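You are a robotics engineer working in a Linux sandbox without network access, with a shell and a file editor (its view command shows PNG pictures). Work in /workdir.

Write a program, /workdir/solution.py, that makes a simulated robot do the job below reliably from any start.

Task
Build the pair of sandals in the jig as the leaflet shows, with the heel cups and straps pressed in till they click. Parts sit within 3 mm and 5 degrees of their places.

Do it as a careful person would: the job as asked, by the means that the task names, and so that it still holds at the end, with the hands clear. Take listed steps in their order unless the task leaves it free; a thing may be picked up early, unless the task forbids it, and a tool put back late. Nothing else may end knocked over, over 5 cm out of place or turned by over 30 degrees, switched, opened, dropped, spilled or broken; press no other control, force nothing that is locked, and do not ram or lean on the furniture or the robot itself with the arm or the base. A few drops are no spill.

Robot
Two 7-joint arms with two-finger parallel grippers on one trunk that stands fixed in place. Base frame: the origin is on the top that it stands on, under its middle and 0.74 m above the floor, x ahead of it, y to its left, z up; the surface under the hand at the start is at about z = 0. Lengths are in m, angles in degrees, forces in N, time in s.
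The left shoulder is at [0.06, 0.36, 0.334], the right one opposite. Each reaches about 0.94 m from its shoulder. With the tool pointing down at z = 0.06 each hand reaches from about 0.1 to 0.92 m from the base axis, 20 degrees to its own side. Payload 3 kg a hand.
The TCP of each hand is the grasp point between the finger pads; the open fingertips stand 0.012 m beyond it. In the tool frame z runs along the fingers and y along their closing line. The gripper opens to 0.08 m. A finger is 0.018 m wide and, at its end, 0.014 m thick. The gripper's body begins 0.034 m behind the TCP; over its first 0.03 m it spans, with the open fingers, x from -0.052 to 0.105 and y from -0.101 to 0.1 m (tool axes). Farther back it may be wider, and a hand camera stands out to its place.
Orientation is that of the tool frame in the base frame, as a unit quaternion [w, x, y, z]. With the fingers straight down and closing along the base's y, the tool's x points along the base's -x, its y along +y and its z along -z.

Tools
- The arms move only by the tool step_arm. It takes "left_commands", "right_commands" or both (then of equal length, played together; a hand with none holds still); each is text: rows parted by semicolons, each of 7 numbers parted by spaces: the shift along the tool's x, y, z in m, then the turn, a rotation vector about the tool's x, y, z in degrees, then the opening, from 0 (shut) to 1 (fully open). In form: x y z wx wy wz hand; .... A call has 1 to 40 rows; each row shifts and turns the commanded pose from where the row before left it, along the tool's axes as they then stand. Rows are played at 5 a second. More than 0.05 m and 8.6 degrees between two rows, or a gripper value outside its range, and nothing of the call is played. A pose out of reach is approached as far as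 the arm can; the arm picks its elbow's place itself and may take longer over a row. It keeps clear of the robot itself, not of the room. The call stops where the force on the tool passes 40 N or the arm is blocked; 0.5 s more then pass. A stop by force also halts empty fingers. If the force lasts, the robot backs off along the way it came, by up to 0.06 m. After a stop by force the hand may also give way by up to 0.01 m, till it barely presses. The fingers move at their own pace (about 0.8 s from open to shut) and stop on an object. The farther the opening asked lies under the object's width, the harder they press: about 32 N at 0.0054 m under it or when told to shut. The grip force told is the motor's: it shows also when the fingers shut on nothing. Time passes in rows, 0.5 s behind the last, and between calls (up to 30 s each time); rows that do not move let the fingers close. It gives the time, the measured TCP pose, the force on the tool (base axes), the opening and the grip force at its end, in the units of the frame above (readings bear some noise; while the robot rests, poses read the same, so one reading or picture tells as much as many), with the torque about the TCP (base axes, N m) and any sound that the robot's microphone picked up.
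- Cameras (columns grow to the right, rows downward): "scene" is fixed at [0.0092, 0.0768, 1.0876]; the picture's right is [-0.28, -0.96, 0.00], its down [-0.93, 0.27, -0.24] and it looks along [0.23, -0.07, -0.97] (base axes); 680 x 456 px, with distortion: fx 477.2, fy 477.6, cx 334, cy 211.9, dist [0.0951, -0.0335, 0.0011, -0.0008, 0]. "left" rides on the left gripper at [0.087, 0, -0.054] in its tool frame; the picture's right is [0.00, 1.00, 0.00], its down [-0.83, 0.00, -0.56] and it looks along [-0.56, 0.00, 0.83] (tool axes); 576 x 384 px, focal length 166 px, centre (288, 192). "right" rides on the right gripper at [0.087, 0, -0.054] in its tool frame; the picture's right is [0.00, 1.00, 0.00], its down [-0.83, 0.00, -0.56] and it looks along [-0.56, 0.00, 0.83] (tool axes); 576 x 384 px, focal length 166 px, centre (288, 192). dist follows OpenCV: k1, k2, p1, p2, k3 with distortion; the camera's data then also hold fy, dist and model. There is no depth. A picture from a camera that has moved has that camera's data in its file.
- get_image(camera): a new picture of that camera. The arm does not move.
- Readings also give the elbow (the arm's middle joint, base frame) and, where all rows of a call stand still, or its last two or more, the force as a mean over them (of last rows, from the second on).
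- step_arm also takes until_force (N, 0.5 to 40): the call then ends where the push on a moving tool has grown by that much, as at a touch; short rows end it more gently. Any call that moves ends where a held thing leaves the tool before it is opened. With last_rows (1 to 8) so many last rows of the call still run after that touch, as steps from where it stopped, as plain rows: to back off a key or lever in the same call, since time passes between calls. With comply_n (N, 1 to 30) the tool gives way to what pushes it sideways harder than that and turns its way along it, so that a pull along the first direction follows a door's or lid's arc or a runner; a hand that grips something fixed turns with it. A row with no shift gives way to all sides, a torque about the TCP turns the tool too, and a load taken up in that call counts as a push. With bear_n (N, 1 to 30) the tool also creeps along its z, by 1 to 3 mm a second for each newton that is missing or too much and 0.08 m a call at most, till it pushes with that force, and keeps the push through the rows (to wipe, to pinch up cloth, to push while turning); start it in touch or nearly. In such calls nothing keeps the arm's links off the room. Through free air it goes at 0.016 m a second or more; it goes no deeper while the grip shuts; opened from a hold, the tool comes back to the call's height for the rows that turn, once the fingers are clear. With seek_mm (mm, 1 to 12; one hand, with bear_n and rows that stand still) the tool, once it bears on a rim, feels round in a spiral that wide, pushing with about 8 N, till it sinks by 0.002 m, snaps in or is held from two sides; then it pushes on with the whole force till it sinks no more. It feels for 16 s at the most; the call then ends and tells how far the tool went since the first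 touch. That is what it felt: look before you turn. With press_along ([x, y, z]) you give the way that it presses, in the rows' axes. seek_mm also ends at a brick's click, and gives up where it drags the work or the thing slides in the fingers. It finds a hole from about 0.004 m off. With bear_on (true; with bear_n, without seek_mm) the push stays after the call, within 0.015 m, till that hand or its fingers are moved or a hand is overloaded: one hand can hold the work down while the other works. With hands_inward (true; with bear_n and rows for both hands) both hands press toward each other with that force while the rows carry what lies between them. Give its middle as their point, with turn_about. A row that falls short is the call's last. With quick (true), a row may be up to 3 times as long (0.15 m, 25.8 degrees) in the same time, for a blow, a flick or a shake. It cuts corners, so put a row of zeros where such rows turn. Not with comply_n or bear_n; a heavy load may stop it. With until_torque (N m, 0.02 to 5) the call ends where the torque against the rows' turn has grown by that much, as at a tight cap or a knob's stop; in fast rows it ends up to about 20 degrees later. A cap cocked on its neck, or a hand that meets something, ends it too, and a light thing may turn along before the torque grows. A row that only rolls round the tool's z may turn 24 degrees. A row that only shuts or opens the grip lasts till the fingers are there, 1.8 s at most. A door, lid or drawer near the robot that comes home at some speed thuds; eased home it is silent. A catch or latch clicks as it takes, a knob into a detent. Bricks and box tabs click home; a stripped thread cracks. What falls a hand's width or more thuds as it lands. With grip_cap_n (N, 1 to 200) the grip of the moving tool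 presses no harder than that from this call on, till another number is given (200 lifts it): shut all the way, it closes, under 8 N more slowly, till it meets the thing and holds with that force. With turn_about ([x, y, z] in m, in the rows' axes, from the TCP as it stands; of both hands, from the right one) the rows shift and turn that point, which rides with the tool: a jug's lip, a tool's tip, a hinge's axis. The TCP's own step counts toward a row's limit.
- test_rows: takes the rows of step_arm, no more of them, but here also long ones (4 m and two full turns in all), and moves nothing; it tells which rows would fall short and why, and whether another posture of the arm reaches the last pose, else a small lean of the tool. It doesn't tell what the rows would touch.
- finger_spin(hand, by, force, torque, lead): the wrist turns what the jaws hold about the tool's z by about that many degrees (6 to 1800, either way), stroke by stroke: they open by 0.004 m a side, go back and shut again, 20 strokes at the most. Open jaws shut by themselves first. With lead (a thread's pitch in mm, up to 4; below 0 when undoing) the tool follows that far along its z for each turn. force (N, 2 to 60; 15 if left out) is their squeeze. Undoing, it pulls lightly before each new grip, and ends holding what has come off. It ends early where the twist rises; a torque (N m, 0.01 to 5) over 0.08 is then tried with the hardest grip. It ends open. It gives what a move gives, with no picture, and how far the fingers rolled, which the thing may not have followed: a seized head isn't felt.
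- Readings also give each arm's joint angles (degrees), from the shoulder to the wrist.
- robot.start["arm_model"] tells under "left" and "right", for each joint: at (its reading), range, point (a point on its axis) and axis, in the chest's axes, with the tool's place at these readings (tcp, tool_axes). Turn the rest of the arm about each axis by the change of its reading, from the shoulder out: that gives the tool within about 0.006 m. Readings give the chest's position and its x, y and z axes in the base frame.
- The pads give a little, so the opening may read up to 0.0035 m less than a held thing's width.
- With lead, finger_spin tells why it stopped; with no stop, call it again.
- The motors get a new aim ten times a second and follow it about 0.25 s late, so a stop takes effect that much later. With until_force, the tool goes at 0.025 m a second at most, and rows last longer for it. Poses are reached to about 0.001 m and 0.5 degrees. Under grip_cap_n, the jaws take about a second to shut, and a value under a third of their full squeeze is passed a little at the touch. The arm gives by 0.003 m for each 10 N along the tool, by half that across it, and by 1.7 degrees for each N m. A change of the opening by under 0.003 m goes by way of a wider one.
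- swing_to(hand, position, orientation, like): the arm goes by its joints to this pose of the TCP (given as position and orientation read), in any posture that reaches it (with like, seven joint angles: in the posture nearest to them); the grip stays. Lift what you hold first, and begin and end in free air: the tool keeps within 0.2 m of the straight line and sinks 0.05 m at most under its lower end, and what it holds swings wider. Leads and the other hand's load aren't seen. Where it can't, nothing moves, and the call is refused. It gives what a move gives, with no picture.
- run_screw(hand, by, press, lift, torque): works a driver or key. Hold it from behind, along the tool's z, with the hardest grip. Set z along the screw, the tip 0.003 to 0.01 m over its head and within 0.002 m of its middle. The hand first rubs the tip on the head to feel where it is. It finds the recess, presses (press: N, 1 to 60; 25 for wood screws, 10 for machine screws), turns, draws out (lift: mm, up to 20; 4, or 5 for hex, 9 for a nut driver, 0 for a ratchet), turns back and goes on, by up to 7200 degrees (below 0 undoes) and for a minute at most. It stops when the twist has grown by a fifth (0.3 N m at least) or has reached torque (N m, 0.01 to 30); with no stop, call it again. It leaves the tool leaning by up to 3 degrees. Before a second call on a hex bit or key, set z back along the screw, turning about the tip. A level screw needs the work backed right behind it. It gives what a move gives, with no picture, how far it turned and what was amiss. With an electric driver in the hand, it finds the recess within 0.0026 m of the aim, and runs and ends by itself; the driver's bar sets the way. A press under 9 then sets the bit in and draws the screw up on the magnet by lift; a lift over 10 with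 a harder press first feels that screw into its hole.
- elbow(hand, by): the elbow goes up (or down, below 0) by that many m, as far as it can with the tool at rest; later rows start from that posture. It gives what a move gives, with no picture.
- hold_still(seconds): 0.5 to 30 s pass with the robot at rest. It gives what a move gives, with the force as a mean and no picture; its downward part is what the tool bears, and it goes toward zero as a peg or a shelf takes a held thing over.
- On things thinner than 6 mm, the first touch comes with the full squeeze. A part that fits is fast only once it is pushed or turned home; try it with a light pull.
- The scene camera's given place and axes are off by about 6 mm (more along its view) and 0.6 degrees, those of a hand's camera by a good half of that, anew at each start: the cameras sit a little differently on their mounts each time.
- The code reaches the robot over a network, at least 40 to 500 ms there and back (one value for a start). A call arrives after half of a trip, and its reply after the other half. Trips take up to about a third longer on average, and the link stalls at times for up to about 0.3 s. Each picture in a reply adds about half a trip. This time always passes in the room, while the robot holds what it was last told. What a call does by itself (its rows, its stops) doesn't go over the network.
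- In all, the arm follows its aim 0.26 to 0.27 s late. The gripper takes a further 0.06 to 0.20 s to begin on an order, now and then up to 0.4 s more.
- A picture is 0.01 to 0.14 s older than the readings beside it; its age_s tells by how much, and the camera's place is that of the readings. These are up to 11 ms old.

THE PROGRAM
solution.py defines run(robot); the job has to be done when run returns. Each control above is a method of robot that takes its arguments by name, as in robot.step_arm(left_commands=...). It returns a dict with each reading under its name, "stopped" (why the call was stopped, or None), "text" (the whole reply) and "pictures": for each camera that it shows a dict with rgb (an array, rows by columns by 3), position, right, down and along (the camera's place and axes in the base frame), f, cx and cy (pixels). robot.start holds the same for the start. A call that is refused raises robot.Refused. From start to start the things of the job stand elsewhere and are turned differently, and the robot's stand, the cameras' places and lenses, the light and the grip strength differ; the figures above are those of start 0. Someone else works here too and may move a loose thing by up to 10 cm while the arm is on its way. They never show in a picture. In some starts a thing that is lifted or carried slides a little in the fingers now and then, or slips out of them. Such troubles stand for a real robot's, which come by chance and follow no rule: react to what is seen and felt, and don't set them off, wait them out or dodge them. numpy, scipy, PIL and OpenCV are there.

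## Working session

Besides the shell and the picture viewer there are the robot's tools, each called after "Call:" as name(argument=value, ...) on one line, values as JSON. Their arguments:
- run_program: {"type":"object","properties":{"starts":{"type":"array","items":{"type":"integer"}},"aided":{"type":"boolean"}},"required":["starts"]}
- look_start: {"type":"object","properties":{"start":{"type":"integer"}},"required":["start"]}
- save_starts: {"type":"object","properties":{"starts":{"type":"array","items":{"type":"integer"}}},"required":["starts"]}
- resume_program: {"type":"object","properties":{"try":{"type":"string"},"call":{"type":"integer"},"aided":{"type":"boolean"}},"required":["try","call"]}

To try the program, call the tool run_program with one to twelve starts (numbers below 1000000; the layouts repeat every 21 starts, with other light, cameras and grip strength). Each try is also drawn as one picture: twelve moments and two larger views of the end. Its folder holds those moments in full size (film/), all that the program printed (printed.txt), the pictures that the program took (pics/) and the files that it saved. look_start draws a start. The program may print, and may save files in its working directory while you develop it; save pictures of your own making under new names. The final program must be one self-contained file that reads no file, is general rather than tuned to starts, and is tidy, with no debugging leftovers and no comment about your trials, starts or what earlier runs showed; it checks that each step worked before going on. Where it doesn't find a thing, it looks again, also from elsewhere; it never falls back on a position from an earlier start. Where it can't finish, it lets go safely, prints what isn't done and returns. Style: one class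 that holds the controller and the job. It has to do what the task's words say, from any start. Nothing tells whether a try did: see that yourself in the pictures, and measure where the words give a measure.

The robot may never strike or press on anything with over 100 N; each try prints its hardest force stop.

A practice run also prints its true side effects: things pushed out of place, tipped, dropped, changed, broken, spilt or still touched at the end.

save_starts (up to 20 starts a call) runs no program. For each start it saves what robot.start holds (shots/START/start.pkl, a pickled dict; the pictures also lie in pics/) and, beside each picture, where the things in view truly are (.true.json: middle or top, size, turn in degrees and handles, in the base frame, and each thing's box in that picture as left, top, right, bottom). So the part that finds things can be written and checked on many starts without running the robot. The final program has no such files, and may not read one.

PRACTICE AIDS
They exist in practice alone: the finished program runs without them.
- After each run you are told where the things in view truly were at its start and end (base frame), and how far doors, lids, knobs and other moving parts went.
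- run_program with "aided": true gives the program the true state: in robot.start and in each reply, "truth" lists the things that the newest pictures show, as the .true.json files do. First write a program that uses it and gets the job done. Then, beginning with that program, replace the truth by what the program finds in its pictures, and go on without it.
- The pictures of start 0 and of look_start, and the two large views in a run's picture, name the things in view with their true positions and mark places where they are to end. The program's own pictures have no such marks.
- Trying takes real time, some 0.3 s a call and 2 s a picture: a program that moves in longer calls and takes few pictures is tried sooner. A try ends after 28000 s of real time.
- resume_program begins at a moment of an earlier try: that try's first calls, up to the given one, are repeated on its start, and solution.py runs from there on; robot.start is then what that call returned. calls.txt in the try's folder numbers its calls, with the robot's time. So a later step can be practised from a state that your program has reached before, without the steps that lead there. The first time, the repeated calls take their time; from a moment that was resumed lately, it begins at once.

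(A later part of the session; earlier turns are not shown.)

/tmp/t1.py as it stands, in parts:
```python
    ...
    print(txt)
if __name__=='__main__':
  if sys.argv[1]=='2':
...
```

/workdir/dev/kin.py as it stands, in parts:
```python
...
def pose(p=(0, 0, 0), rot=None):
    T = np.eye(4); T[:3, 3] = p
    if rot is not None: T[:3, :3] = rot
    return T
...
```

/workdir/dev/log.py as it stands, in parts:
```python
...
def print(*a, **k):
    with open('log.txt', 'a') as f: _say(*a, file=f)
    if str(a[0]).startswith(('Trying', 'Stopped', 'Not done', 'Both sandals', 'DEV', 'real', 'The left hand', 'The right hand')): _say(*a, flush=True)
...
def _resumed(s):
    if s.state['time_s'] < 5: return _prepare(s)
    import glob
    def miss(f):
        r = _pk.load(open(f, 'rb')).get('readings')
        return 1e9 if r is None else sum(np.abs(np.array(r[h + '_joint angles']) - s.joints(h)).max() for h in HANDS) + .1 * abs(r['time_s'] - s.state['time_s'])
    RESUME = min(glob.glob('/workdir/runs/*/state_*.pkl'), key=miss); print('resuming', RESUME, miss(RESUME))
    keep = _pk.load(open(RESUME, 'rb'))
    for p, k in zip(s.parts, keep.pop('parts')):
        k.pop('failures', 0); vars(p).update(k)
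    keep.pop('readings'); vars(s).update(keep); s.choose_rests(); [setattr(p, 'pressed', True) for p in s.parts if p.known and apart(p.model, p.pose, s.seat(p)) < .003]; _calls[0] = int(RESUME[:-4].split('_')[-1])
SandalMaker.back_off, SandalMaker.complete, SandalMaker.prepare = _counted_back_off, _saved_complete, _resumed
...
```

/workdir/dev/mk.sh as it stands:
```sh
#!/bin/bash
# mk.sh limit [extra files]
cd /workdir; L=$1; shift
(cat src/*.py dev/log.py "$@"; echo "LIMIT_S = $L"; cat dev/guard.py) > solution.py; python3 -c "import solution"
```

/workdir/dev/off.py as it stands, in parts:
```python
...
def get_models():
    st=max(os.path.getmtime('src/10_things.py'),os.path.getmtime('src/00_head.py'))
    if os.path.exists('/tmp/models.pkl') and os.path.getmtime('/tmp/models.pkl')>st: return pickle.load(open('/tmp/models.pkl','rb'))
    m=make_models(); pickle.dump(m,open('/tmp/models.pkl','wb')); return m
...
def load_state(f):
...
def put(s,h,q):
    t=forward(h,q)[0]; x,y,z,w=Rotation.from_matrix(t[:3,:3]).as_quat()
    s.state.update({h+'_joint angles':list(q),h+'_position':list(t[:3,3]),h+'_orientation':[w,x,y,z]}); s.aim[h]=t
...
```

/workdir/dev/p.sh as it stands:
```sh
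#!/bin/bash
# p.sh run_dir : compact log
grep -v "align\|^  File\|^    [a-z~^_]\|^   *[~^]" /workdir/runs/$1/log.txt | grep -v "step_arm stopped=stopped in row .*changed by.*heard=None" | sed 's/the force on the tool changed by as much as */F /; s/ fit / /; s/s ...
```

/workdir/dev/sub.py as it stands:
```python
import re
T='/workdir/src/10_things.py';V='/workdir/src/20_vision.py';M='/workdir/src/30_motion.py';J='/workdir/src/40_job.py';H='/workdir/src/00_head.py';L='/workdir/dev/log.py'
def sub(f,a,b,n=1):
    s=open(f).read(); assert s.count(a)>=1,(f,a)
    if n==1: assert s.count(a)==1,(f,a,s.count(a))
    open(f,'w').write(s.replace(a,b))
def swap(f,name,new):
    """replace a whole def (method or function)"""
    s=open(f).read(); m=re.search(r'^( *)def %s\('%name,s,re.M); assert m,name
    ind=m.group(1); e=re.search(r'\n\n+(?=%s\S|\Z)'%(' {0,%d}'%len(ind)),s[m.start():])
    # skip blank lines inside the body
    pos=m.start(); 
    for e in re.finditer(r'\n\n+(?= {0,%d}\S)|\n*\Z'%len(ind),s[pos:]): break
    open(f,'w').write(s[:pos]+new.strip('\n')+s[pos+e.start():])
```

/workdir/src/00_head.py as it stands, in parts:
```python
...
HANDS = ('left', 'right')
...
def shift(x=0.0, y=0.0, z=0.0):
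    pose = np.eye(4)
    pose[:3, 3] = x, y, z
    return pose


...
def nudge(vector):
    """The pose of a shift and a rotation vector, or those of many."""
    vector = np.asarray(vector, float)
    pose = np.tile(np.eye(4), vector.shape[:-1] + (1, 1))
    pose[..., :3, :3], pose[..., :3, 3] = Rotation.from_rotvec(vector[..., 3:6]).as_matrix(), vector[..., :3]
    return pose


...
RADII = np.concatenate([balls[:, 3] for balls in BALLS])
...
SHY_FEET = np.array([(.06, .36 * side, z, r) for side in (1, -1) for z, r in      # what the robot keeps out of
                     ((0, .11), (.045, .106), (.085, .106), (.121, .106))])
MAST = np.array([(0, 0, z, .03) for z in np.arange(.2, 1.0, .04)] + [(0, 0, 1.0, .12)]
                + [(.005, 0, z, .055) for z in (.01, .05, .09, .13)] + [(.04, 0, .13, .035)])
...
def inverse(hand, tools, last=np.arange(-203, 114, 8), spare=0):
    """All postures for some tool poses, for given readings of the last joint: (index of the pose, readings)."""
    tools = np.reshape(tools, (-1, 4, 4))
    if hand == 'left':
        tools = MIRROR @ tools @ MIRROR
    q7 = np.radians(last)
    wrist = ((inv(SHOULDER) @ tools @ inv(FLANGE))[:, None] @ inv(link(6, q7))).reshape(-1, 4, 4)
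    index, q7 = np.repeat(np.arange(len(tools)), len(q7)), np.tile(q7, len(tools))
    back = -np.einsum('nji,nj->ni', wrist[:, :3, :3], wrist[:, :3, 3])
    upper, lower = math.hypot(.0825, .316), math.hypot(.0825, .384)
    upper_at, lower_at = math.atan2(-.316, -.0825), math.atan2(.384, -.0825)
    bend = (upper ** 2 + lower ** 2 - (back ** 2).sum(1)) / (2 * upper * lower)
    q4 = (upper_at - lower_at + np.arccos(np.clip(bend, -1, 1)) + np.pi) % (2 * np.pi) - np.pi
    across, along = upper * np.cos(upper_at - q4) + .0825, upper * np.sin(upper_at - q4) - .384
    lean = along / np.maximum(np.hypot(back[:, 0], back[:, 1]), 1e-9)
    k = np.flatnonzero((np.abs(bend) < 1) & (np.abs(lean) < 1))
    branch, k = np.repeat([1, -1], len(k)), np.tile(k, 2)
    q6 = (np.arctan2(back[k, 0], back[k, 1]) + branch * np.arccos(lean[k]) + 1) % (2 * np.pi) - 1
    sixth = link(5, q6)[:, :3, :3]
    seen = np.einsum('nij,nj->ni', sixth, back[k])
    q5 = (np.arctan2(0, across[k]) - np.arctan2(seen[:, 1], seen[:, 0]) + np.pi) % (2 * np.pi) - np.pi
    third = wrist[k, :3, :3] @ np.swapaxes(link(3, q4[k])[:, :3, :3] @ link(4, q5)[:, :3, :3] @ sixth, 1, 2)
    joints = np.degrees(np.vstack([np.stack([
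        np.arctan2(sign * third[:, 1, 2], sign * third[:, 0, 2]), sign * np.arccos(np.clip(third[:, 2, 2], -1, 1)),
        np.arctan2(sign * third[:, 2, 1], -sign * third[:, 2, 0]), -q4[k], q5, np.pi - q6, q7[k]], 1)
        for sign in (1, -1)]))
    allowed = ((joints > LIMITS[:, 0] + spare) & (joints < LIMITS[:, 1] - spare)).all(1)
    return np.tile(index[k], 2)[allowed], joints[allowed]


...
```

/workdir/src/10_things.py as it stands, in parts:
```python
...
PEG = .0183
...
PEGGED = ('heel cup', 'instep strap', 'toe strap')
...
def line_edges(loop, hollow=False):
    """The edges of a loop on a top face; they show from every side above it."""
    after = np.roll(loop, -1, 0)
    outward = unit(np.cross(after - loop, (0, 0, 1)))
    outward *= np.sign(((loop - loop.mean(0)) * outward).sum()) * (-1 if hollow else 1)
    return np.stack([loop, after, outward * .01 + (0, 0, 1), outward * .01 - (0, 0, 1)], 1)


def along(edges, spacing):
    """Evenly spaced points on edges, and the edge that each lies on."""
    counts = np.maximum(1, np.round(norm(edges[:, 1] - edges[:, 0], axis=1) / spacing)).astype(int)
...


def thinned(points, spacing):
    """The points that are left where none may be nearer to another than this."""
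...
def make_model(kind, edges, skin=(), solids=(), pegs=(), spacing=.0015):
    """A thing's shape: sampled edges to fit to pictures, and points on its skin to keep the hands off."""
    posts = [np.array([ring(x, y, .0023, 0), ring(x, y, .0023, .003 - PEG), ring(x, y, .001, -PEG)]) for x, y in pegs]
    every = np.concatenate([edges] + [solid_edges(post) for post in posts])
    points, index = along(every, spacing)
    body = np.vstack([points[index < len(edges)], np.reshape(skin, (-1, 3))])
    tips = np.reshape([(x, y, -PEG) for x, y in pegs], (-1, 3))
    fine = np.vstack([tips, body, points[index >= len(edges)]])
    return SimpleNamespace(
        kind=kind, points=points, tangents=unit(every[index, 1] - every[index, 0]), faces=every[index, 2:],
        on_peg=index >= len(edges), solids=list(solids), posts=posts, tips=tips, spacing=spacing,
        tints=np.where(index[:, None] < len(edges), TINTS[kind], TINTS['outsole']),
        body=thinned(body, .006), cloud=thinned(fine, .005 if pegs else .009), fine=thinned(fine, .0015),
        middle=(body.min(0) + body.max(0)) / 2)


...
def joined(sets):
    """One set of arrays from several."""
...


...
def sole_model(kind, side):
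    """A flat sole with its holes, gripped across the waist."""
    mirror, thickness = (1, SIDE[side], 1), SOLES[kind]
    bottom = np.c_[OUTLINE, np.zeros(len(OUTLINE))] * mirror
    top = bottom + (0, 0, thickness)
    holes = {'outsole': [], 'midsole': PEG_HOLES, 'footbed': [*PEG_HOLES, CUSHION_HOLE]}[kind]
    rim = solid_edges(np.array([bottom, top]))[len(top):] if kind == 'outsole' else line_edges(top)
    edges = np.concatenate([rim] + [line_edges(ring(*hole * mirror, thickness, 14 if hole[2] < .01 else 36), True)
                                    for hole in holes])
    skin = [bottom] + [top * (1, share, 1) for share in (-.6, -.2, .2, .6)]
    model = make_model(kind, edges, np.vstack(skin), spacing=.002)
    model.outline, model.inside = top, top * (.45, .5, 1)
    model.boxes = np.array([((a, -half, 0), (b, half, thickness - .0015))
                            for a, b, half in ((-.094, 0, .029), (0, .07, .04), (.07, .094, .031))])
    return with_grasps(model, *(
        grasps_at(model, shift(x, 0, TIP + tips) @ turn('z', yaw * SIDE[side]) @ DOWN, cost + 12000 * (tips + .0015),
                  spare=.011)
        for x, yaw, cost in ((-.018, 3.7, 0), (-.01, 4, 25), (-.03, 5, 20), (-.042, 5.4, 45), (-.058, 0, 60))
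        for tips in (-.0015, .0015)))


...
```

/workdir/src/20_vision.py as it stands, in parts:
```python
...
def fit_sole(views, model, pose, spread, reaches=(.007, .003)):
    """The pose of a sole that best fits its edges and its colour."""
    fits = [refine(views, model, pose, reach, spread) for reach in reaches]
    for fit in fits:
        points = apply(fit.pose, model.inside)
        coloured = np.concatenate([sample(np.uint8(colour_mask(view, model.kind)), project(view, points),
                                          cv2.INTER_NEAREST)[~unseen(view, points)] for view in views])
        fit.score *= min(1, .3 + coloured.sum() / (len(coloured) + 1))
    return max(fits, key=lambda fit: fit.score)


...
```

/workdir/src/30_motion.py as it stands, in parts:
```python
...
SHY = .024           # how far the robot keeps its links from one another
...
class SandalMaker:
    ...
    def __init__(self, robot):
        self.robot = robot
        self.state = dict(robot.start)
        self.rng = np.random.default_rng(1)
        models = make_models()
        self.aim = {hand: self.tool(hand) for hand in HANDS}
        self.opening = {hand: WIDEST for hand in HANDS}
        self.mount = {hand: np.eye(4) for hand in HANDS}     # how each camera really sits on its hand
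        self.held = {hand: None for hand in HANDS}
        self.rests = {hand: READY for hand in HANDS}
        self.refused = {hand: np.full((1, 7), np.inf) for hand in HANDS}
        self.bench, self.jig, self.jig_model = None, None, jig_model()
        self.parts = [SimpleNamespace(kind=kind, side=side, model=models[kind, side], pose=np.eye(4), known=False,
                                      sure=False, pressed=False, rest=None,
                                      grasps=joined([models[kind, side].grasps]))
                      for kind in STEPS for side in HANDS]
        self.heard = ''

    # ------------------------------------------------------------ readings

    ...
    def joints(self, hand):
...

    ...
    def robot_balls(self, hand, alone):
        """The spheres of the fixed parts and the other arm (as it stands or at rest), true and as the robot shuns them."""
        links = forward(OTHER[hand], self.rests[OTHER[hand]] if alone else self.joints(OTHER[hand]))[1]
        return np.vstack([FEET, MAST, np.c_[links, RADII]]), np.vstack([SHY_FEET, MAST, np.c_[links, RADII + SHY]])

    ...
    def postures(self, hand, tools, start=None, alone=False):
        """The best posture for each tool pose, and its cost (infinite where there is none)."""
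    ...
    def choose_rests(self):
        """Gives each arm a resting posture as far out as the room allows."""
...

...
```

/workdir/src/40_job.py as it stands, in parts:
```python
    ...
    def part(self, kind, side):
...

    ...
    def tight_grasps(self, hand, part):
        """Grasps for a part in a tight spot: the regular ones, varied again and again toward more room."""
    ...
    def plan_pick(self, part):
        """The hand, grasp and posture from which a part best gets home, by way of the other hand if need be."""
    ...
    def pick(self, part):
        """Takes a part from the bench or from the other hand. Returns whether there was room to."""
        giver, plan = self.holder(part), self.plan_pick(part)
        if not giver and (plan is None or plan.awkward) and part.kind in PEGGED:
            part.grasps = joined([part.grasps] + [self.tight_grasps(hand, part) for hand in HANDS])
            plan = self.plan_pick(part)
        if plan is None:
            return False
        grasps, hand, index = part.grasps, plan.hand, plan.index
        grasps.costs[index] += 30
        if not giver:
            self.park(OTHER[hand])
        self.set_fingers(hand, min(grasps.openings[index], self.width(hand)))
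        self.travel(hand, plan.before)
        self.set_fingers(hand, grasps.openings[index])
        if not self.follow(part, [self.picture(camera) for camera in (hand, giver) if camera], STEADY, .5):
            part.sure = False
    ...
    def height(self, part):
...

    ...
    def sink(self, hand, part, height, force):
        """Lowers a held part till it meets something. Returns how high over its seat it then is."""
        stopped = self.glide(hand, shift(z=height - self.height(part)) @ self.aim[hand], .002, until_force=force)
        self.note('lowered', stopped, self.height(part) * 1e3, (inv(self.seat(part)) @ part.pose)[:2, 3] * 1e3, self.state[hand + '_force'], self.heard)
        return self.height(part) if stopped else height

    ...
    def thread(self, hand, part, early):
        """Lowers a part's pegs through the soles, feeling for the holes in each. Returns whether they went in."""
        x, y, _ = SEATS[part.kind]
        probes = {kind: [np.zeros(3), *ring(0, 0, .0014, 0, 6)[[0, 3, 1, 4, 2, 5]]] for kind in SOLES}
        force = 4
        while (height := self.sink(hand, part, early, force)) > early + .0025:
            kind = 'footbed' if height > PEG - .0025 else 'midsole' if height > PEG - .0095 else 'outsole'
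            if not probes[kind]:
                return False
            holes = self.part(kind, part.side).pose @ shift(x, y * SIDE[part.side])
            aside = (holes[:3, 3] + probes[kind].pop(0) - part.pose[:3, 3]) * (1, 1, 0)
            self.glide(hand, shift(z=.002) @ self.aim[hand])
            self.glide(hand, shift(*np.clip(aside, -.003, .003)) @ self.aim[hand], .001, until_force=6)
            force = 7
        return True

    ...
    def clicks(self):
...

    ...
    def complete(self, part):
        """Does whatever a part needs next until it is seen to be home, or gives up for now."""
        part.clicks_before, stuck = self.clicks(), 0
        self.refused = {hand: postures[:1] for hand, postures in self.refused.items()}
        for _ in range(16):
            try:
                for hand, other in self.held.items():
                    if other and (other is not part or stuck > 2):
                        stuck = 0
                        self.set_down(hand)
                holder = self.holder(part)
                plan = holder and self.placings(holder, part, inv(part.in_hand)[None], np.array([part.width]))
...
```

```bash
cd /workdir; dev/p.sh 033_start15 160 | grep -B7 -A2 "Trying" | cut -c1-150 | head -70; echo; dev/p.sh 033_start16 160 | grep -B6 -A3 "Trying" | cut -c1-150
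```

```text
 694 c370 gripped left 0.0037 0.005103 [0.0001 0.0002 -0.0005 0.0033 0.0018 -0.0002] [0.3, -0.6, 0.1]
 698 c373 f076 right heel cup 0.838 doubt 1.001 moved 3.229 [-192. -277.6 84. 116. -9.8 114.8]
 714 c383 f077 right heel cup 0.8208 doubt 0.5119 moved 1.63 [-64.9 -51.3 77.5 1.1 -0.3 -0.4]
 714 c383 f078 right footbed 0.8699 doubt 1.029 moved 0.6479 [0.3 -52.2 36.2 0. 0. 0.2]
 718 c386 f079 right heel cup 0.7521 doubt 0.4986 moved 0.7676 [-65.8 -51.5 62.5 0.1 0.3 -0. ]
 718 c386 f080 right footbed 0.2604 doubt 1.182 moved 0.1255 [0.3 -52.1 36.3 0. 0.1 0.2]
 732 c394 jig check 0.8032 doubt 0.2254 [0.9259 0.2651 0.0555 0.2099 0.0217 -1.3415]
Trying again: the place for the heel cup is not where it was.
 measure:1681 <- place:1700 <- complete:1826
 746 c402 f081 right heel cup 0.8247 doubt 0.4918 moved 0.7993 [-65.2 -51.4 77.7 0.8 -1. 0.2]
 746 c402 f082 right footbed 0.8973 doubt 0.8459 moved 1.29 [-0.8 -52.6 36.1 0. -0. 0.3]
 750 c405 f083 right heel cup 0.7365 doubt 0.4898 moved 0.8292 [-66.7 -52.5 62.4 -0.1 0.6 0.3]
 750 c405 f084 right footbed 0.36 doubt 1.022 moved 0.1439 [-0.8 -52.6 36.1 0. -0. 0.4]
 765 c412 jig check 0.7841 doubt 0.2432 [-0.663 0.1565 0.2314 -0.0885 -0.0585 -0.4599]
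Trying again: the place for the heel cup is not where it was.
 measure:1681 <- place:1700 <- complete:1826
 783 c422 f085 right heel cup 0.8388 doubt 0.4653 moved 1.064 [-66.9 -51.6 77. 0.4 -0.7 0.4]
 783 c422 f086 right footbed 0.742 doubt 0.6661 moved 0.2538 [-0.7 -52.7 36.1 0. 0. 0.4]
 787 c425 f087 right heel cup 0.7836 doubt 0.4454 moved 0.8901 [-66.6 -52.6 62.3 -0.3 0.5 0.9]
 787 c425 f088 right footbed 0.3748 doubt 0.8822 moved 0.09186 [-0.7 -52.7 36. 0. 0. 0.4]
 802 c432 jig check 0.8756 doubt 0.1841 [0.199 -0.1438 -0.1065 0.0908 0.1022 0.9906]
Trying again: the place for the heel cup is not where it was.
 measure:1681 <- place:1700 <- complete:1826
 refused c436 swing_to it found no way there; nothing moved [-103. 36. 119. 158. -25. 31. -53.]
--
==== left toe strap from call 637
 1227 c643 f130 left toe strap 0.7965 doubt 0.764 moved 1.887 [-203. 271.8 18.6 0.4 0. -42.2]
 1227 c643 pick plan right 856 250.9 onward 65.8 width 0.06929 tool z [-0.0595 0.2448 -0.9677]
 1266 c648 f131 left toe strap 0.8126 doubt 0.4893 moved 1.355 [-203.2 272.9 18. 0.3 -0.1 -42.4]
 1272 c651 gripped right 0.0688 0.06929 [-0.0004 -0.0003 0.0004 -0.0038 0.0016 -0.0036] [-1.1, -0.2, -0.5]
 1276 c654 f132 left toe strap 0.7322 doubt 0.5516 moved 5.988 [-206.9 273.5 83.9 -0.8 -2.5 -38.1]
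 1276 c654 offers 0 None
Trying again: the toe strap could not be handed over.
 offer:1641 <- complete:1828
 1302 c665 f133 left toe strap 0.8208 doubt 0.4779 moved 1.343 [40.9 -219. 26.7 -0.5 0.1 -61.7]

 1058 c553 pick plan right 104 159 onward 89.87 width 0.02 tool z [-0.0083 0.4169 -0.9089]
 1071 c558 f125 left toe strap 0.7432 doubt 0.5016 moved 0.4851 [-16.8 36.7 131.1 31.4 6. 126. ]
 1077 c561 gripped right 0.0193 0.02 [0.0008 0.0002 0.0003 -0.0015 0.0009 0.0029] [0.2, 0.1, -0.3]
 1081 c564 f126 left toe strap 0.8646 doubt 1.753 moved 2.104 [-15.6 37.8 130.2 31. 5.3 126.1]
 1097 c573 f127 left toe strap 0.7638 doubt 0.5954 moved 2.868 [52.4 48.8 77.6 -0. -1.9 -180. ]
 1097 c573 f128 left footbed 0.7477 doubt 0.3087 moved 2.158 [-0.1 52.5 36.1 -0.1 0. 0.3]
Trying again: the toe strap has turned in the fingers.
 place:1702 <- complete:1826
 1097 c573 offers 0 None
Trying again: the toe strap could not be handed over.
 offer:1641 <- complete:1828
 1129 c586 f129 left toe strap 0.09121 doubt 1.262 moved 5.964 [44.9 -273.7 28.4 5.3 1.1 -151.6]
 1129 c586 f130 left toe strap 0.8382 doubt 0.3536 moved 72.61 [63.7 -258.1 18.7 -21.3 87.9 21.8]
```

```bash
cd /workdir; sed -i 's/str(out.get(.stopped.))\[:75\]/str(out.get("stopped"))[:95]/' dev/log.py; grep -h -A1 "changed by" runs/033_*/log.txt | head -8 | cut -c1-200; grep -c "passed its limit" runs/03[23]_*/log.txt; grep -h "lowered" runs/033_*/log.txt | awk '{print $4, $9}' | head -0; for r in 9 15 16; do grep -h -B3 "lowered" runs/033_start$r/log.txt | grep "fit .*\(sole\|footbed\|cushion\)\|lowered" | grep -A1 "sole\|cushion" | grep lowered | cut -c1-110 | head -8; done; python3 - <<'E'
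import cv2,numpy as np
R='/workdir/runs/033_start15/'
ims=[cv2.imread(R+'f%03d.jpg'%i) for i in (78,80,84,88)]
cv2.imwrite('/tmp/a.png',np.hstack([np.vstack(ims[:2]),np.vstack(ims[2:])]))
E
```

```text
      c137 step_arm stopped=stopped in row 17 (right hand): the force on the tool changed by as much as heard=None
  271 c137  lowered stopped in row 17 (right hand) 3.277 [ 0.1945 -0.1425] [-1.6, -1.4, 0.8] 
--
      c168 step_arm stopped=stopped in row 13 (right hand): the force on the tool changed by as much as heard=None
  318 c168  lowered stopped in row 13 (right hand) 2.152 [ 0.1761 -0.6846] [0.4, -1.0, -0.8] 
--
      c201 step_arm stopped=stopped in row 8 (right hand): the force on the tool changed by as much as  heard=None
  365 c201  lowered stopped in row 8 (right hand): 15.68 [-0.21    0.0206] [1.1, -0.5, 0.8] 
runs/032_start1/log.txt:0
runs/032_start12/log.txt:0
runs/032_start15/log.txt:0
runs/032_start16/log.txt:0
runs/032_start2/log.txt:0
runs/032_start9/log.txt:0
runs/033_start10/log.txt:1
runs/033_start15/log.txt:0
runs/033_start16/log.txt:0
runs/033_start19/log.txt:0
runs/033_start2/log.txt:0
runs/033_start9/log.txt:0
  230 c92  lowered stopped in row 17 (left hand): 2.416 [-0.3417  0.4691] [0.2, 0.6, 0.6] 
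  284 c123  lowered stopped in row 17 (right hand) 3.282 [0.3934 0.1578] [0.2, -0.9, 0.7] 
  338 c156  lowered stopped in row 13 (right hand) 2.408 [ 0.2534 -0.2415] [0.0, -0.9, 1.0] 
  378 c183  lowered stopped in row 14 (right hand) 2.366 [0.0048 0.1375] [-0.5, 0.2, -0.3] 
  184 c77  lowered stopped in row 17 (left hand): 2.773 [0.698 0.258] [-0.3, -0.2, 0.7] 
  233 c105  lowered stopped in row 16 (right hand) 3.092 [-0.1758 -0.3258] [1.0, -0.1, -0.3] 
  277 c133  lowered stopped in row 6 (right hand): 16.94 [-0.7548 -0.6087] [-0.2, 0.8, -0.4] 
  327 c163  lowered stopped in row 13 (right hand) 2.837 [-0.4561  0.1153] [0.6, 0.0, 1.4] 
  169 c71  lowered stopped in row 16 (left hand): 3.954 [0.5725 0.6374] [0.0, 0.6, 0.4] 
  219 c101  lowered stopped in row 17 (right hand) 2.493 [ 0.7181 -0.8056] [1.3, 0.0, 0.2] 
  313 c163  lowered stopped in row 13 (right hand) 0.7784 [-0.3828 -0.2743] [0.2, 0.0, 0.6] 
```

View /tmp/a.png

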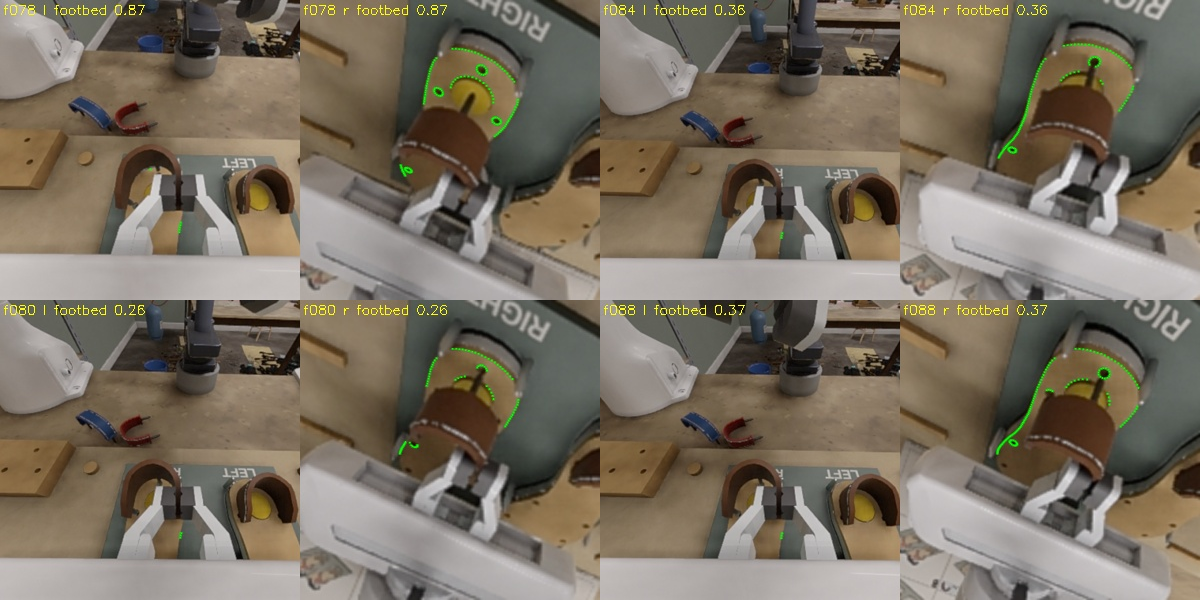

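```bash
cd /workdir; dev/p.sh 033_start2 160 | awk '/==== .*toe strap/{p=1} p' | grep -v "make_room\|lowered" | head -50 | cut -c1-140;  dev/p.sh 033_start19 160 | grep -B6 -A4 "Trying" | cut -c1-150;  dev/p.sh 033_start9 160 | grep -B4 -A4 "Trying" | cut -c1-150
```

```text
==== left toe strap from call 507
 896 c512 f114 left toe strap 0.7757 doubt 0.4816 moved 1.108 [-194.1 388.6 9.4 1.7 90.2 -1.3]
Trying again: there is no room to grip a toe strap.
 924 c517 f115 left toe strap 0.7785 doubt 0.4256 moved 1.306 [-193.9 388.8 10.5 1.7 89.8 -1.3]
Trying again: there is no room to grip a toe strap.
 952 c521 f116 left toe strap 0.7261 doubt 0.591 moved 0.8215 [-193.8 389.1 9.9 1.7 89.8 -1.8]
Trying again: there is no room to grip a toe strap.
 980 c525 f117 left toe strap 0.7623 doubt 0.4548 moved 0.7572 [-193.6 388.9 10.3 1.6 89.2 -1.4]
Trying again: there is no room to grip a toe strap.
 1008 c530 f118 left toe strap 0.7629 doubt 0.4647 moved 0.3433 [-193.7 389. 10.4 1.5 89. -1.6]
Trying again: there is no room to grip a toe strap.
 1038 c535 f119 left toe strap 0.722 doubt 0.4062 moved 0.6648 [-193.7 389. 10.2 1.5 89.9 -1.5]
Trying again: there is no room to grip a toe strap.
 1068 c539 f120 left toe strap 0.781 doubt 0.4548 moved 0.7301 [-193.9 389. 10.4 1.8 90.4 -1.1]
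Trying again: there is no room to grip a toe strap.
 1096 c543 f121 left toe strap 0.7415 doubt 0.3873 moved 0.8321 [-193.5 389.1 10.2 1.8 89.6 -1.5]
Trying again: there is no room to grip a toe strap.
==== right toe strap from call 543
 1128 c549 f122 right toe strap 0.7946 doubt 0.432 moved 0.9712 [-182.3 -401.4 12.6 13.4 74.8 -9.6]
 1128 c549 pick plan right 832 1202 onward inf width 0.008761 tool z [-0.2057 0.0789 -0.9754]
 1162 c554 f123 right toe strap 0.7337 doubt 0.565 moved 1.269 [-182.3 -402.5 12.2 13.4 75. -9.8]
 1167 c557 gripped right 0.0074 0.008761 [-0.0002 -0. -0.0003 -0.0006 0.0003 -0.0036] [0.3, -1.4, 0.7]
 1171 c560 f124 right toe strap 0.8695 doubt 1.006 moved 4.164 [-183.7 -402.4 76.6 14. 73.7 -5.7]
 1171 c560 offers 0 None
 refused c562 swing_to it found no way there; nothing moved [-10. 11. 17. 162. -61. -7. 13.]
 refused c563 swing_to it found no way there; nothing moved [9. -7. -17. 156. -93. -9. -30.]
Trying again: the toe strap could not be handed over.
 offer:1641 <- complete:1828
 1201 c576 f125 right toe strap 0.8571 doubt 0.3013 moved 10.59 [50.9 -218.1 18.9 103. 39.2 -103.3]
 1201 c576 pick plan left 812 332.4 onward inf width 0.003984 tool z [-0.0024 0.0011 -1. ]
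 1201 c576 pick plan left 812 332.4 onward inf width 0.003984 tool z [-0.0024 0.0011 -1. ]
 1233 c583 f126 right toe strap 0.8861 doubt 0.6016 moved 0.777 [51.3 -218. 18.4 103.3 39.2 -103.1]
 1238 c586 gripped left 0.003 0.003984 [0.0004 -0.0003 0.0003 0.0009 -0.0024 -0.0008] [0.3, -0.8, 0.2]
 1243 c589 f127 right toe strap 0.8921 doubt 0.8735 moved 1.428 [50.5 -219.2 82.1 103. 38.9 -103.3]
 1243 c589 offers 88 133.4
 1254 c594 f128 right toe strap 0.708 doubt 0.4644 moved 1.889 [-29.9 -23.3 158. 29.9 66.2 -28.2]
 1254 c594 pick plan right 826 66.66 onward 20.04 width 0.065 tool z [-0.7204 0.6185 -0.3138]
 1266 c599 f129 right toe strap 0.7535 doubt 0.461 moved 1.065 [-29.4 -23.3 157.7 29.9 65.5 -28.9]
 1272 c602 gripped right 0.0634 0.065 [-0.0002 -0.0002 0.0001 0.0015 0.0056 0.0016] [-0.7, -1.6, -0.4]
 1275 c605 f130 right toe strap 0.6928 doubt 0.4089 moved 1.218 [-29.5 -23.1 158.2 29. 66.4 -27.9]
 1292 c616 f131 right toe strap 0.8254 doubt 0.4109 moved 0.7718 [51.1 -51. 76.8 -0.6 0.2 -0.3]
 1292 c616 f132 right footbed 0.7696 doubt 0.3823 moved 0.4918 [-0.4 -52.5 36.2 0.1 -0. -0.1]
 1295 c619 f133 right toe strap 0.8261 doubt 0.4392 moved 0.4641 [50.7 -50.6 62.4 -0.1 -0.1 -0.5]
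 1295 c619 f134 right footbed 0.6799 doubt 0.4321 moved 0.5113 [-0.9 -52.4 36.2 0.2 0. -0.1]
 c620 step_arm stopped=None heard=S
 1303 c624 f135 right toe strap 0.8156 doubt 0.5203 moved 1.346 [51.9 -50.5 41.3 0.1 0.1 0.2]
==== left toe strap from call 624
 1316 c632 f136 left toe strap 0.7806 doubt 0.4944 moved 0.9376 [-194.1 388.8 10.5 1.9 90.7 -1.3]
Trying again: there is no room to grip a toe strap.
 1344 c636 f137 left toe strap 0.7336 doubt 0.4983 moved 0.7242 [-193.8 389. 10.5 1.9 89.7 -1.2]
==== right heel cup from call 297
 537 c306 f064 right heel cup 0.7599 doubt 0.4857 moved 0.6645 [-94.3 -453.7 18.3 0.2 0. 90. ]
 537 c306 pick plan right 228 210.3 onward 25.76 width 0.006418 tool z [-0.0043 0.0026 -1. ]
 550 c312 f065 right heel cup 0.7193 doubt 0.7072 moved 0.1602 [-94.3 -453.7 18.3 0.3 0.1 90.3]
 556 c315 gripped right 0.006 0.006418 [0.0001 0. 0.0004 0.0016 -0.0027 -0.0013] [0.2, -1.0, -0.3]
 560 c318 f066 right heel cup 0.807 doubt 0.6178 moved 1.178 [-94.1 -453.6 82.2 0.4 0.8 89.4]
Trying again: the right arm found no way to its goal.
 travel:1150 <- place:1694 <- complete:1826
 581 c328 f067 right heel cup 0.7214 doubt 0.4593 moved 1.506 [-66.9 -52. 78.2 0.7 0.4 -0.1]
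 581 c328 f068 right footbed 0.9036 doubt 0.21 moved 0.9759 [-0.3 -53.8 36.1 -0. 0.1 0. ]
 584 c331 f069 right heel cup 0.6585 doubt 0.5139 moved 0.8046 [-65.9 -53. 62.2 0.2 0.2 -0.1]
--
==== right toe strap from call 548
 1033 c554 f116 right toe strap 0.8857 doubt 0.7986 moved 0.8508 [-206.2 -186.5 18. 0.2 -0.2 68.3]
 1033 c554 pick plan left 838 173.2 onward 31.78 width 0.06475 tool z [-0.0828 -0.1759 -0.9809]
 1060 c559 f117 right toe strap 0.7846 doubt 0.5375 moved 1.194 [-206.9 -187.2 17.6 0.3 -0.3 68.4]
 1066 c563 gripped left 0.0635 0.06475 [0.0002 0.0008 0.0002 -0.0022 0.0018 -0.0008] [-0.3, 0.0, -0.2]
 1071 c566 f118 right toe strap 0.7218 doubt 0.5156 moved 0.7582 [-206.1 -187.4 81.5 0.2 -0.2 68.2]
Trying again: the toe strap slipped out of the left hand.
 check_hold:1184 <- swing:1085 <- <genexpr>:1144 <- travel:1144 <- place:1694
 c568 swing_to stopped=stopped (left hand): the held thing left the tool; the commanded pose is no heard=None
Trying again: the left arm did not get where it was sent (stopped (left hand): the held thing left the tool; the commanded pose is now the measured on
 swing:1087 <- <genexpr>:1144 <- travel:1144 <- rest:1195 <- park:1199
 1091 c580 f119 right toe strap 0.6446 doubt 1.364 moved 131.6 [-25.8 -154.9 18.4 -39.5 -55.4 -70.9]
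 1105 c585 f120 right toe strap 0.8647 doubt 0.3938 moved 14.26 [-25.3 -156.9 18.6 -80.6 60.6 81.1]
 1105 c585 pick plan right 707 385.4 onward inf width 0.0702 tool z [-0.1399 0.4871 -0.8621]
==== left instep strap from call 412
 774 c418 f090 left instep strap 0.8011 doubt 0.4999 moved 1.777 [-199.8 321.1 11.2 -59.5 74.2 59.7]
 774 c418 pick plan right 925 361 onward inf width 0.00988 tool z [-0.2554 0.1419 -0.9564]
 814 c423 f091 left instep strap 0.07085 doubt 1.645 moved 0.2847 [-199.9 321.2 11.4 -59.6 74.3 59.9]
Trying again: the instep strap is not where it was.
 pick:1564 <- complete:1838
 827 c430 f092 left instep strap 0.02896 doubt 2.459 moved 3.339 [-198.7 320.6 10.9 -57.6 76.1 57.8]
 827 c430 f093 left instep strap 0.09705 doubt 2.751 moved 105.1 [-264.5 348.9 9.6 67.8 71.7 118.9]
 827 c430 f094 left instep strap 0.8209 doubt 0.2942 moved 99.11 [-224.6 226.5 10.5 -76.5 -63.7 -76.9]
```

```bash
cd /workdir; export OMP_NUM_THREADS=1 OPENBLAS_NUM_THREADS=1; cat > /tmp/t3.py <<'E'
exec(open('/tmp/t1.py').read().split("if __name__")[0])
s=load_state('runs/033_start2/state_507.pkl'); p=s.part('toe strap','left'); p.pose=s.jig@nudge(np.array([-193.8,389,10.3,1.6,89.8,-1.4])/[1e3,1e3,1e3,57.3,57.3,57.3])
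s.choose_rests(); print(p.pose[:3,3], s.bench[:3,3])
for h in HANDS: put(s,h,s.rests[h])
h=sys.argv[1]
for d in (0,.003,.003,.003):
    SHY_FEET[:,3]-=d
    for k in range(2):
        t=time.time(); g=s.tight_grasps(h,p); txt=''
        if len(g.costs):
            tools=p.pose@g.tools; q,co=s.postures(h,tools,s.joints(h),True); k=np.argmin(co); txt=(q[k],co[k],tools[k,:3,2],tools[k,:3,0],tools[k,:3,3]*1e3,g.widths[k])
        print(h,SHY_FEET[1,3],len(g.costs),'%.0fs'%(time.time()-t),txt,flush=True)
E
python3 /tmp/t3.py left > /tmp/o2 & python3 /tmp/t3.py right; wait; cat /tmp/o2; cat dev/p4.py
```

```text
[0.17 0.38 0.01] [ 0.37 -0.01 -0.  ]
right 0.106 0 7s 
right 0.106 0 7s 
right 0.103 3 7s (array([ 59.31,  87.98,  48.6 ,  32.54, -22.96,  74.82, 101.  ]), np.float64(93.50395872860949), array([-0.48,  0.02, -0.88]), array([-0.79,  0.42,  0.44]), array([191.06, 405.66,  22.31]), np.float32(0.008547476))
right 0.103 3 7s (array([ 59.59,  88.67,  49.67,  31.37, -24.15,  75.48, 101.  ]), np.float64(95.42710693599086), array([-0.47,  0.02, -0.88]), array([-0.79,  0.42,  0.44]), array([190.87, 405.69,  21.91]), np.float32(0.008624095))
right 0.09999999999999999 3 8s (array([ 56.46,  85.8 ,  48.91,  39.2 , -23.88,  71.05, 101.  ]), np.float64(85.71403332507435), array([-0.47,  0.03, -0.88]), array([-0.8 ,  0.4 ,  0.44]), array([191.29, 405.32,  22.09]), np.float32(0.008502375))
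right 0.09999999999999999 0 7s 
right 0.09699999999999999 13 8s (array([  41.1 ,   83.28,   62.21,   63.75,  -47.14,   71.37, -115.  ]), np.float64(81.41900213934738), array([-0.37, -0.08, -0.93]), array([ 0.83,  0.43, -0.37]), array([188.31, 350.83,  20.78]), np.float32(0.005965208))
right 0.09699999999999999 17 8s (array([  39.68,   82.68,   62.37,   66.29,  -47.43,   69.23, -115.  ]), np.float64(80.03523449877011), array([-0.37, -0.06, -0.93]), array([ 0.82,  0.44, -0.36]), array([187.98, 350.49,  23.39]), np.float32(0.006194749))
[0.17 0.38 0.01] [ 0.37 -0.01 -0.  ]
left 0.106 0 9s 
left 0.106 0 10s 
left 0.103 0 9s 
left 0.103 0 8s 
left 0.09999999999999999 6 8s (array([-28.01,  25.66,  30.3 , 163.83, 128.43, -16.77,  37.  ]), np.float64(101.45176873516736), array([-0.28,  0.02, -0.96]), array([ 0.92, -0.29, -0.28]), array([188.44, 406.71,  24.09]), np.float32(0.0064141713))
left 0.09999999999999999 9 8s (array([-22.73,  25.9 ,  26.81, 163.16, 130.11, -16.95,  37.  ]), np.float64(99.82525626641423), array([-0.3 ,  0.04, -0.95]), array([ 0.91, -0.29, -0.3 ]), array([188.34, 406.54,  23.66]), np.float32(0.006231632))
left 0.09699999999999999 9 8s (array([   3.14,   25.58,  -25.01,  163.48, -131.77,  -16.11,  -35.  ]), np.float64(92.93801942085659), array([-0.27, -0.13, -0.95]), array([ 0.78,  0.56, -0.3 ]), array([191.78, 353.9 ,  23.78]), np.float32(0.0058186604))
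left 0.09699999999999999 12 9s (array([   4.3 ,   26.08,  -25.71,  163.08, -131.97,  -16.79,  -35.  ]), np.float64(93.88167990734607), array([-0.28, -0.13, -0.95]), array([ 0.78,  0.55, -0.3 ]), array([191.82, 353.93,  23.74]), np.float32(0.005940838))
def run(robot):
    j = Job(robot)
    for h in HANDS:
        j.state.update(robot.step_arm(**{h + '_commands': '0 0 -.03 0 0 0 1;0 0 -.03 0 0 0 1;.04 0 0 0 0 0 1;.04 0 0 0 0 0 1'}))
    j.travel('left', READY + [-30, 0, 0, 0, 0, 0, 0]); j.travel('right', READY)
    h = 'right'; rng = np.random.default_rng(5); log = []
    def roomgap(J):
        tool, mid = forward(h, J)
        return np.minimum((j.room(mid[:, LINK_OF >= 1]) - RADII[LINK_OF >= 1]).min(1), j.room(apply(tool, hand_points(.08))).min(1))
    import time; t0 = time.time()
    for trial in range(6000):
        if len(log) >= 200 or time.time() - t0 > 240: break
        a = j.joints(h)
        T = shift(rng.uniform(.1, .42), rng.uniform(-.58, .15), rng.uniform(.1, .3)) @ turn('z', rng.uniform(0, 360)) @ turn('y', rng.uniform(0, 1) ** 2 * 90) @ turn('z', rng.uniform(0, 360)) @ DOWN
        i, J = inverse(h, T)
        if not len(i): continue
        c = j.clear(h, J); ok = (c > -.002) & (np.abs(J - a).max(1) < 130) & (roomgap(J) > .05)
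        if not ok.any(): continue
        cost = np.abs(J - a).max(1) * .5 + np.abs(J - READY)[:, :6].max(1) * .5 + rng.uniform(0, 50, len(J)); cost[~ok] = 1e9
        q = J[cost.argmin()]; path = np.linspace(a, q, 30)
        if roomgap(path).min() < min(.045, roomgap(a[None])[0] - .003) or j.clear(h, path[3:]).min() < min(-.002, j.clear(h, a[None])[0] - .002): continue
        P = forward(h, path)[0][:, :3, 3]
        if P[:, 2].min() < min(P[0, 2], P[-1, 2]) - .03: continue
        x, y, z, w = Rotation.from_matrix(T[:3, :3]).as_quat()
        try:
            rep = robot.swing_to(hand=h, position=T[:3, 3].tolist(), orientation=[w, x, y, z], like=q.tolist()); j.state.update(rep)
            log.append((a, q, j.joints(h), rep['stopped'], gap(j.tool(h), T)))
        except robot.Refused as e: log.append((a, q, None, str(e), None))
        pickle.dump(log, open('swings.pkl', 'wb'))
    print(len(log), trial)
```

```bash
cd /workdir; export OMP_NUM_THREADS=1 OPENBLAS_NUM_THREADS=1; python3 - <<'E'
exec(open('dev/sub.py').read())
sub(V,"fit.score *= min(1, .3 + coloured.sum() / (len(coloured) + 1))","fit.score *= min(1, .3 + (coloured.sum() + 2) / (len(coloured) + 3))")
sub(J,"shift(z=height - self.height(part)) @ self.aim[hand], .002, until_force=force)","shift(z=height - self.height(part)) @ self.aim[hand], .001, until_force=force)")
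sub(T,"    skin = [bottom] + [top * (1, share, 1) for share in (-.6, -.2, .2, .6)]\n","    skin = [bottom] + [along(line_edges(top * (1, share, 1)), .003)[0] for share in (.07, .2, .33, .47, .6, .73, .87)]\n")
sub(T,"cloud=thinned(fine, .005 if pegs else .009)","cloud=thinned(fine, .005 if pegs or kind == 'footbed' else .009)")
sub(J,'''            if not probes[kind]:
                return False
''','''            if not probes[kind]:
                return height < PEG - .0065 and self.stands_alone(hand, part)
''') if 0 else None
sub(M,"        self.heard = ''\n","        self.heard = ''\n        self.daring = 0      # how much nearer to the arms' feet than usual the robot is asked to go\n")
sub(M,"np.vstack([SHY_FEET, MAST, np.c_[links, RADII + SHY]])","np.vstack([\n            SHY_FEET - (0, 0, 0, self.daring), MAST, np.c_[links, RADII + SHY]])")
sub(J,"        part.clicks_before, stuck = self.clicks(), 0\n","        part.clicks_before, self.daring, stuck = self.clicks(), 0, 0\n")
sub(J,'''        if not giver and (plan is None or plan.awkward) and part.kind in PEGGED:
            part.grasps = joined([part.grasps] + [self.tight_grasps(hand, part) for hand in HANDS])
            plan = self.plan_pick(part)
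''','''        if not giver and (plan is None or plan.awkward) and part.kind in PEGGED:
            for self.daring in (0, .003, .006, .009):
                part.grasps = joined([part.grasps] + [self.tight_grasps(hand, part) for hand in HANDS])
                if plan := self.plan_pick(part):
                    break
''')
sub(L,"keep.pop('readings'); vars(s).update(keep)","keep.pop('readings'); keep.pop('rests', 0); vars(s).update(keep)")
E
python3 - <<'E'
exec(open('/workdir/dev/off.py').read())
m=get_models()
for k in m: print(k,len(m[k].cloud),len(m[k].body),len(m[k].fine),len(m[k].grasps.costs))
E
dev/mk.sh 2400; rm -f log.txt
```

```text
('cushion', 'left') 10 27 198 36
('cushion', 'right') 10 27 198 36
('heel cup', 'left') 162 89 937 476
('heel cup', 'right') 162 89 937 476
('instep strap', 'left') 120 84 979 910
('instep strap', 'right') 120 84 979 910
('toe strap', 'left') 116 62 950 828
('toe strap', 'right') 116 62 950 828
('outsole', 'left') 126 276 1322 20
('outsole', 'right') 126 276 1322 20
('midsole', 'left') 148 261 1161 20
('midsole', 'right') 151 262 1163 20
('footbed', 'left') 355 218 1176 20
('footbed', 'right') 360 215 1178 20
```

Call:
resume_program(try="033_start2", call=624, aided=true)

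```text
start 2: the program ran to its end; ended at 1550 s after 96 calls; force stops 0; side effects: none; picture: runs/034_start2/film.png
truly, at the start (base frame, m): left sandal outsole middle [0.412, 0.365, 0.02], turned 0.0 degrees; left sandal midsole middle [0.412, 0.17, 0.022], turned 0.0 degrees; left sandal footbed middle [0.412, 0.268, 0.02], turned 0.0 degrees; heel cushion middle [0.252, 0.145, 0.021], turned -90.0 degrees; right sandal outsole middle [0.412, -0.386, 0.02], turned 0.0 degrees; right sandal midsole middle [0.412, -0.191, 0.022], turned 0.0 degrees; right sandal footbed middle [0.412, -0.288, 0.02], turned 0.0 degrees; heel cushion middle [0.252, -0.165, 0.021], turned -90.0 degrees; heel cup middle [0.212, 0.458, 0.025], turned -114.0 degrees; instep strap middle [0.328, 0.498, 0.01], turned 51.0 degrees; toe strap middle [0.178, 0.378, 0.01], turned -10.0 degrees; heel cup middle [0.163, -0.126, 0.025], turned 102.0 degrees; instep strap middle [0.179, -0.223, 0.01], turned -68.0 degrees; toe strap middle [0.189, -0.413, 0.013], turned 180.0 degrees; sandal leaflet middle [0.643, -0.016, 0.133], turned -91.0 degrees
truly, at the end (base frame, m): left sandal outsole middle [0.367, 0.043, 0.024], turned 0.0 degrees; left sandal midsole middle [0.366, 0.042, 0.032], turned 0.0 degrees; left sandal footbed middle [0.366, 0.042, 0.039], turned 0.0 degrees; heel cushion middle [0.304, 0.042, 0.04], turned -70.0 degrees; right sandal outsole middle [0.366, -0.063, 0.024], turned 0.0 degrees; right sandal midsole middle [0.367, -0.063, 0.032], turned 0.0 degrees; right sandal footbed middle [0.366, -0.063, 0.039], turned 0.0 degrees; heel cushion middle [0.302, -0.063, 0.04], turned -51.0 degrees; heel cup middle [0.3, 0.042, 0.048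], turned 0.0 degrees; instep strap middle [0.378, 0.046, 0.053], turned 0.0 degrees; toe strap middle [0.419, 0.041, 0.047], turned 180.0 degrees; heel cup middle [0.3, -0.063, 0.05], turned 0.0 degrees; instep strap middle [0.378, -0.067, 0.053], turned -180.0 degrees; toe strap middle [0.418, -0.062, 0.047], turned 180.0 degrees
Trying again: the toe strap could not be handed over.
Both sandals are built.
real 365 s, cpu 117 s
```

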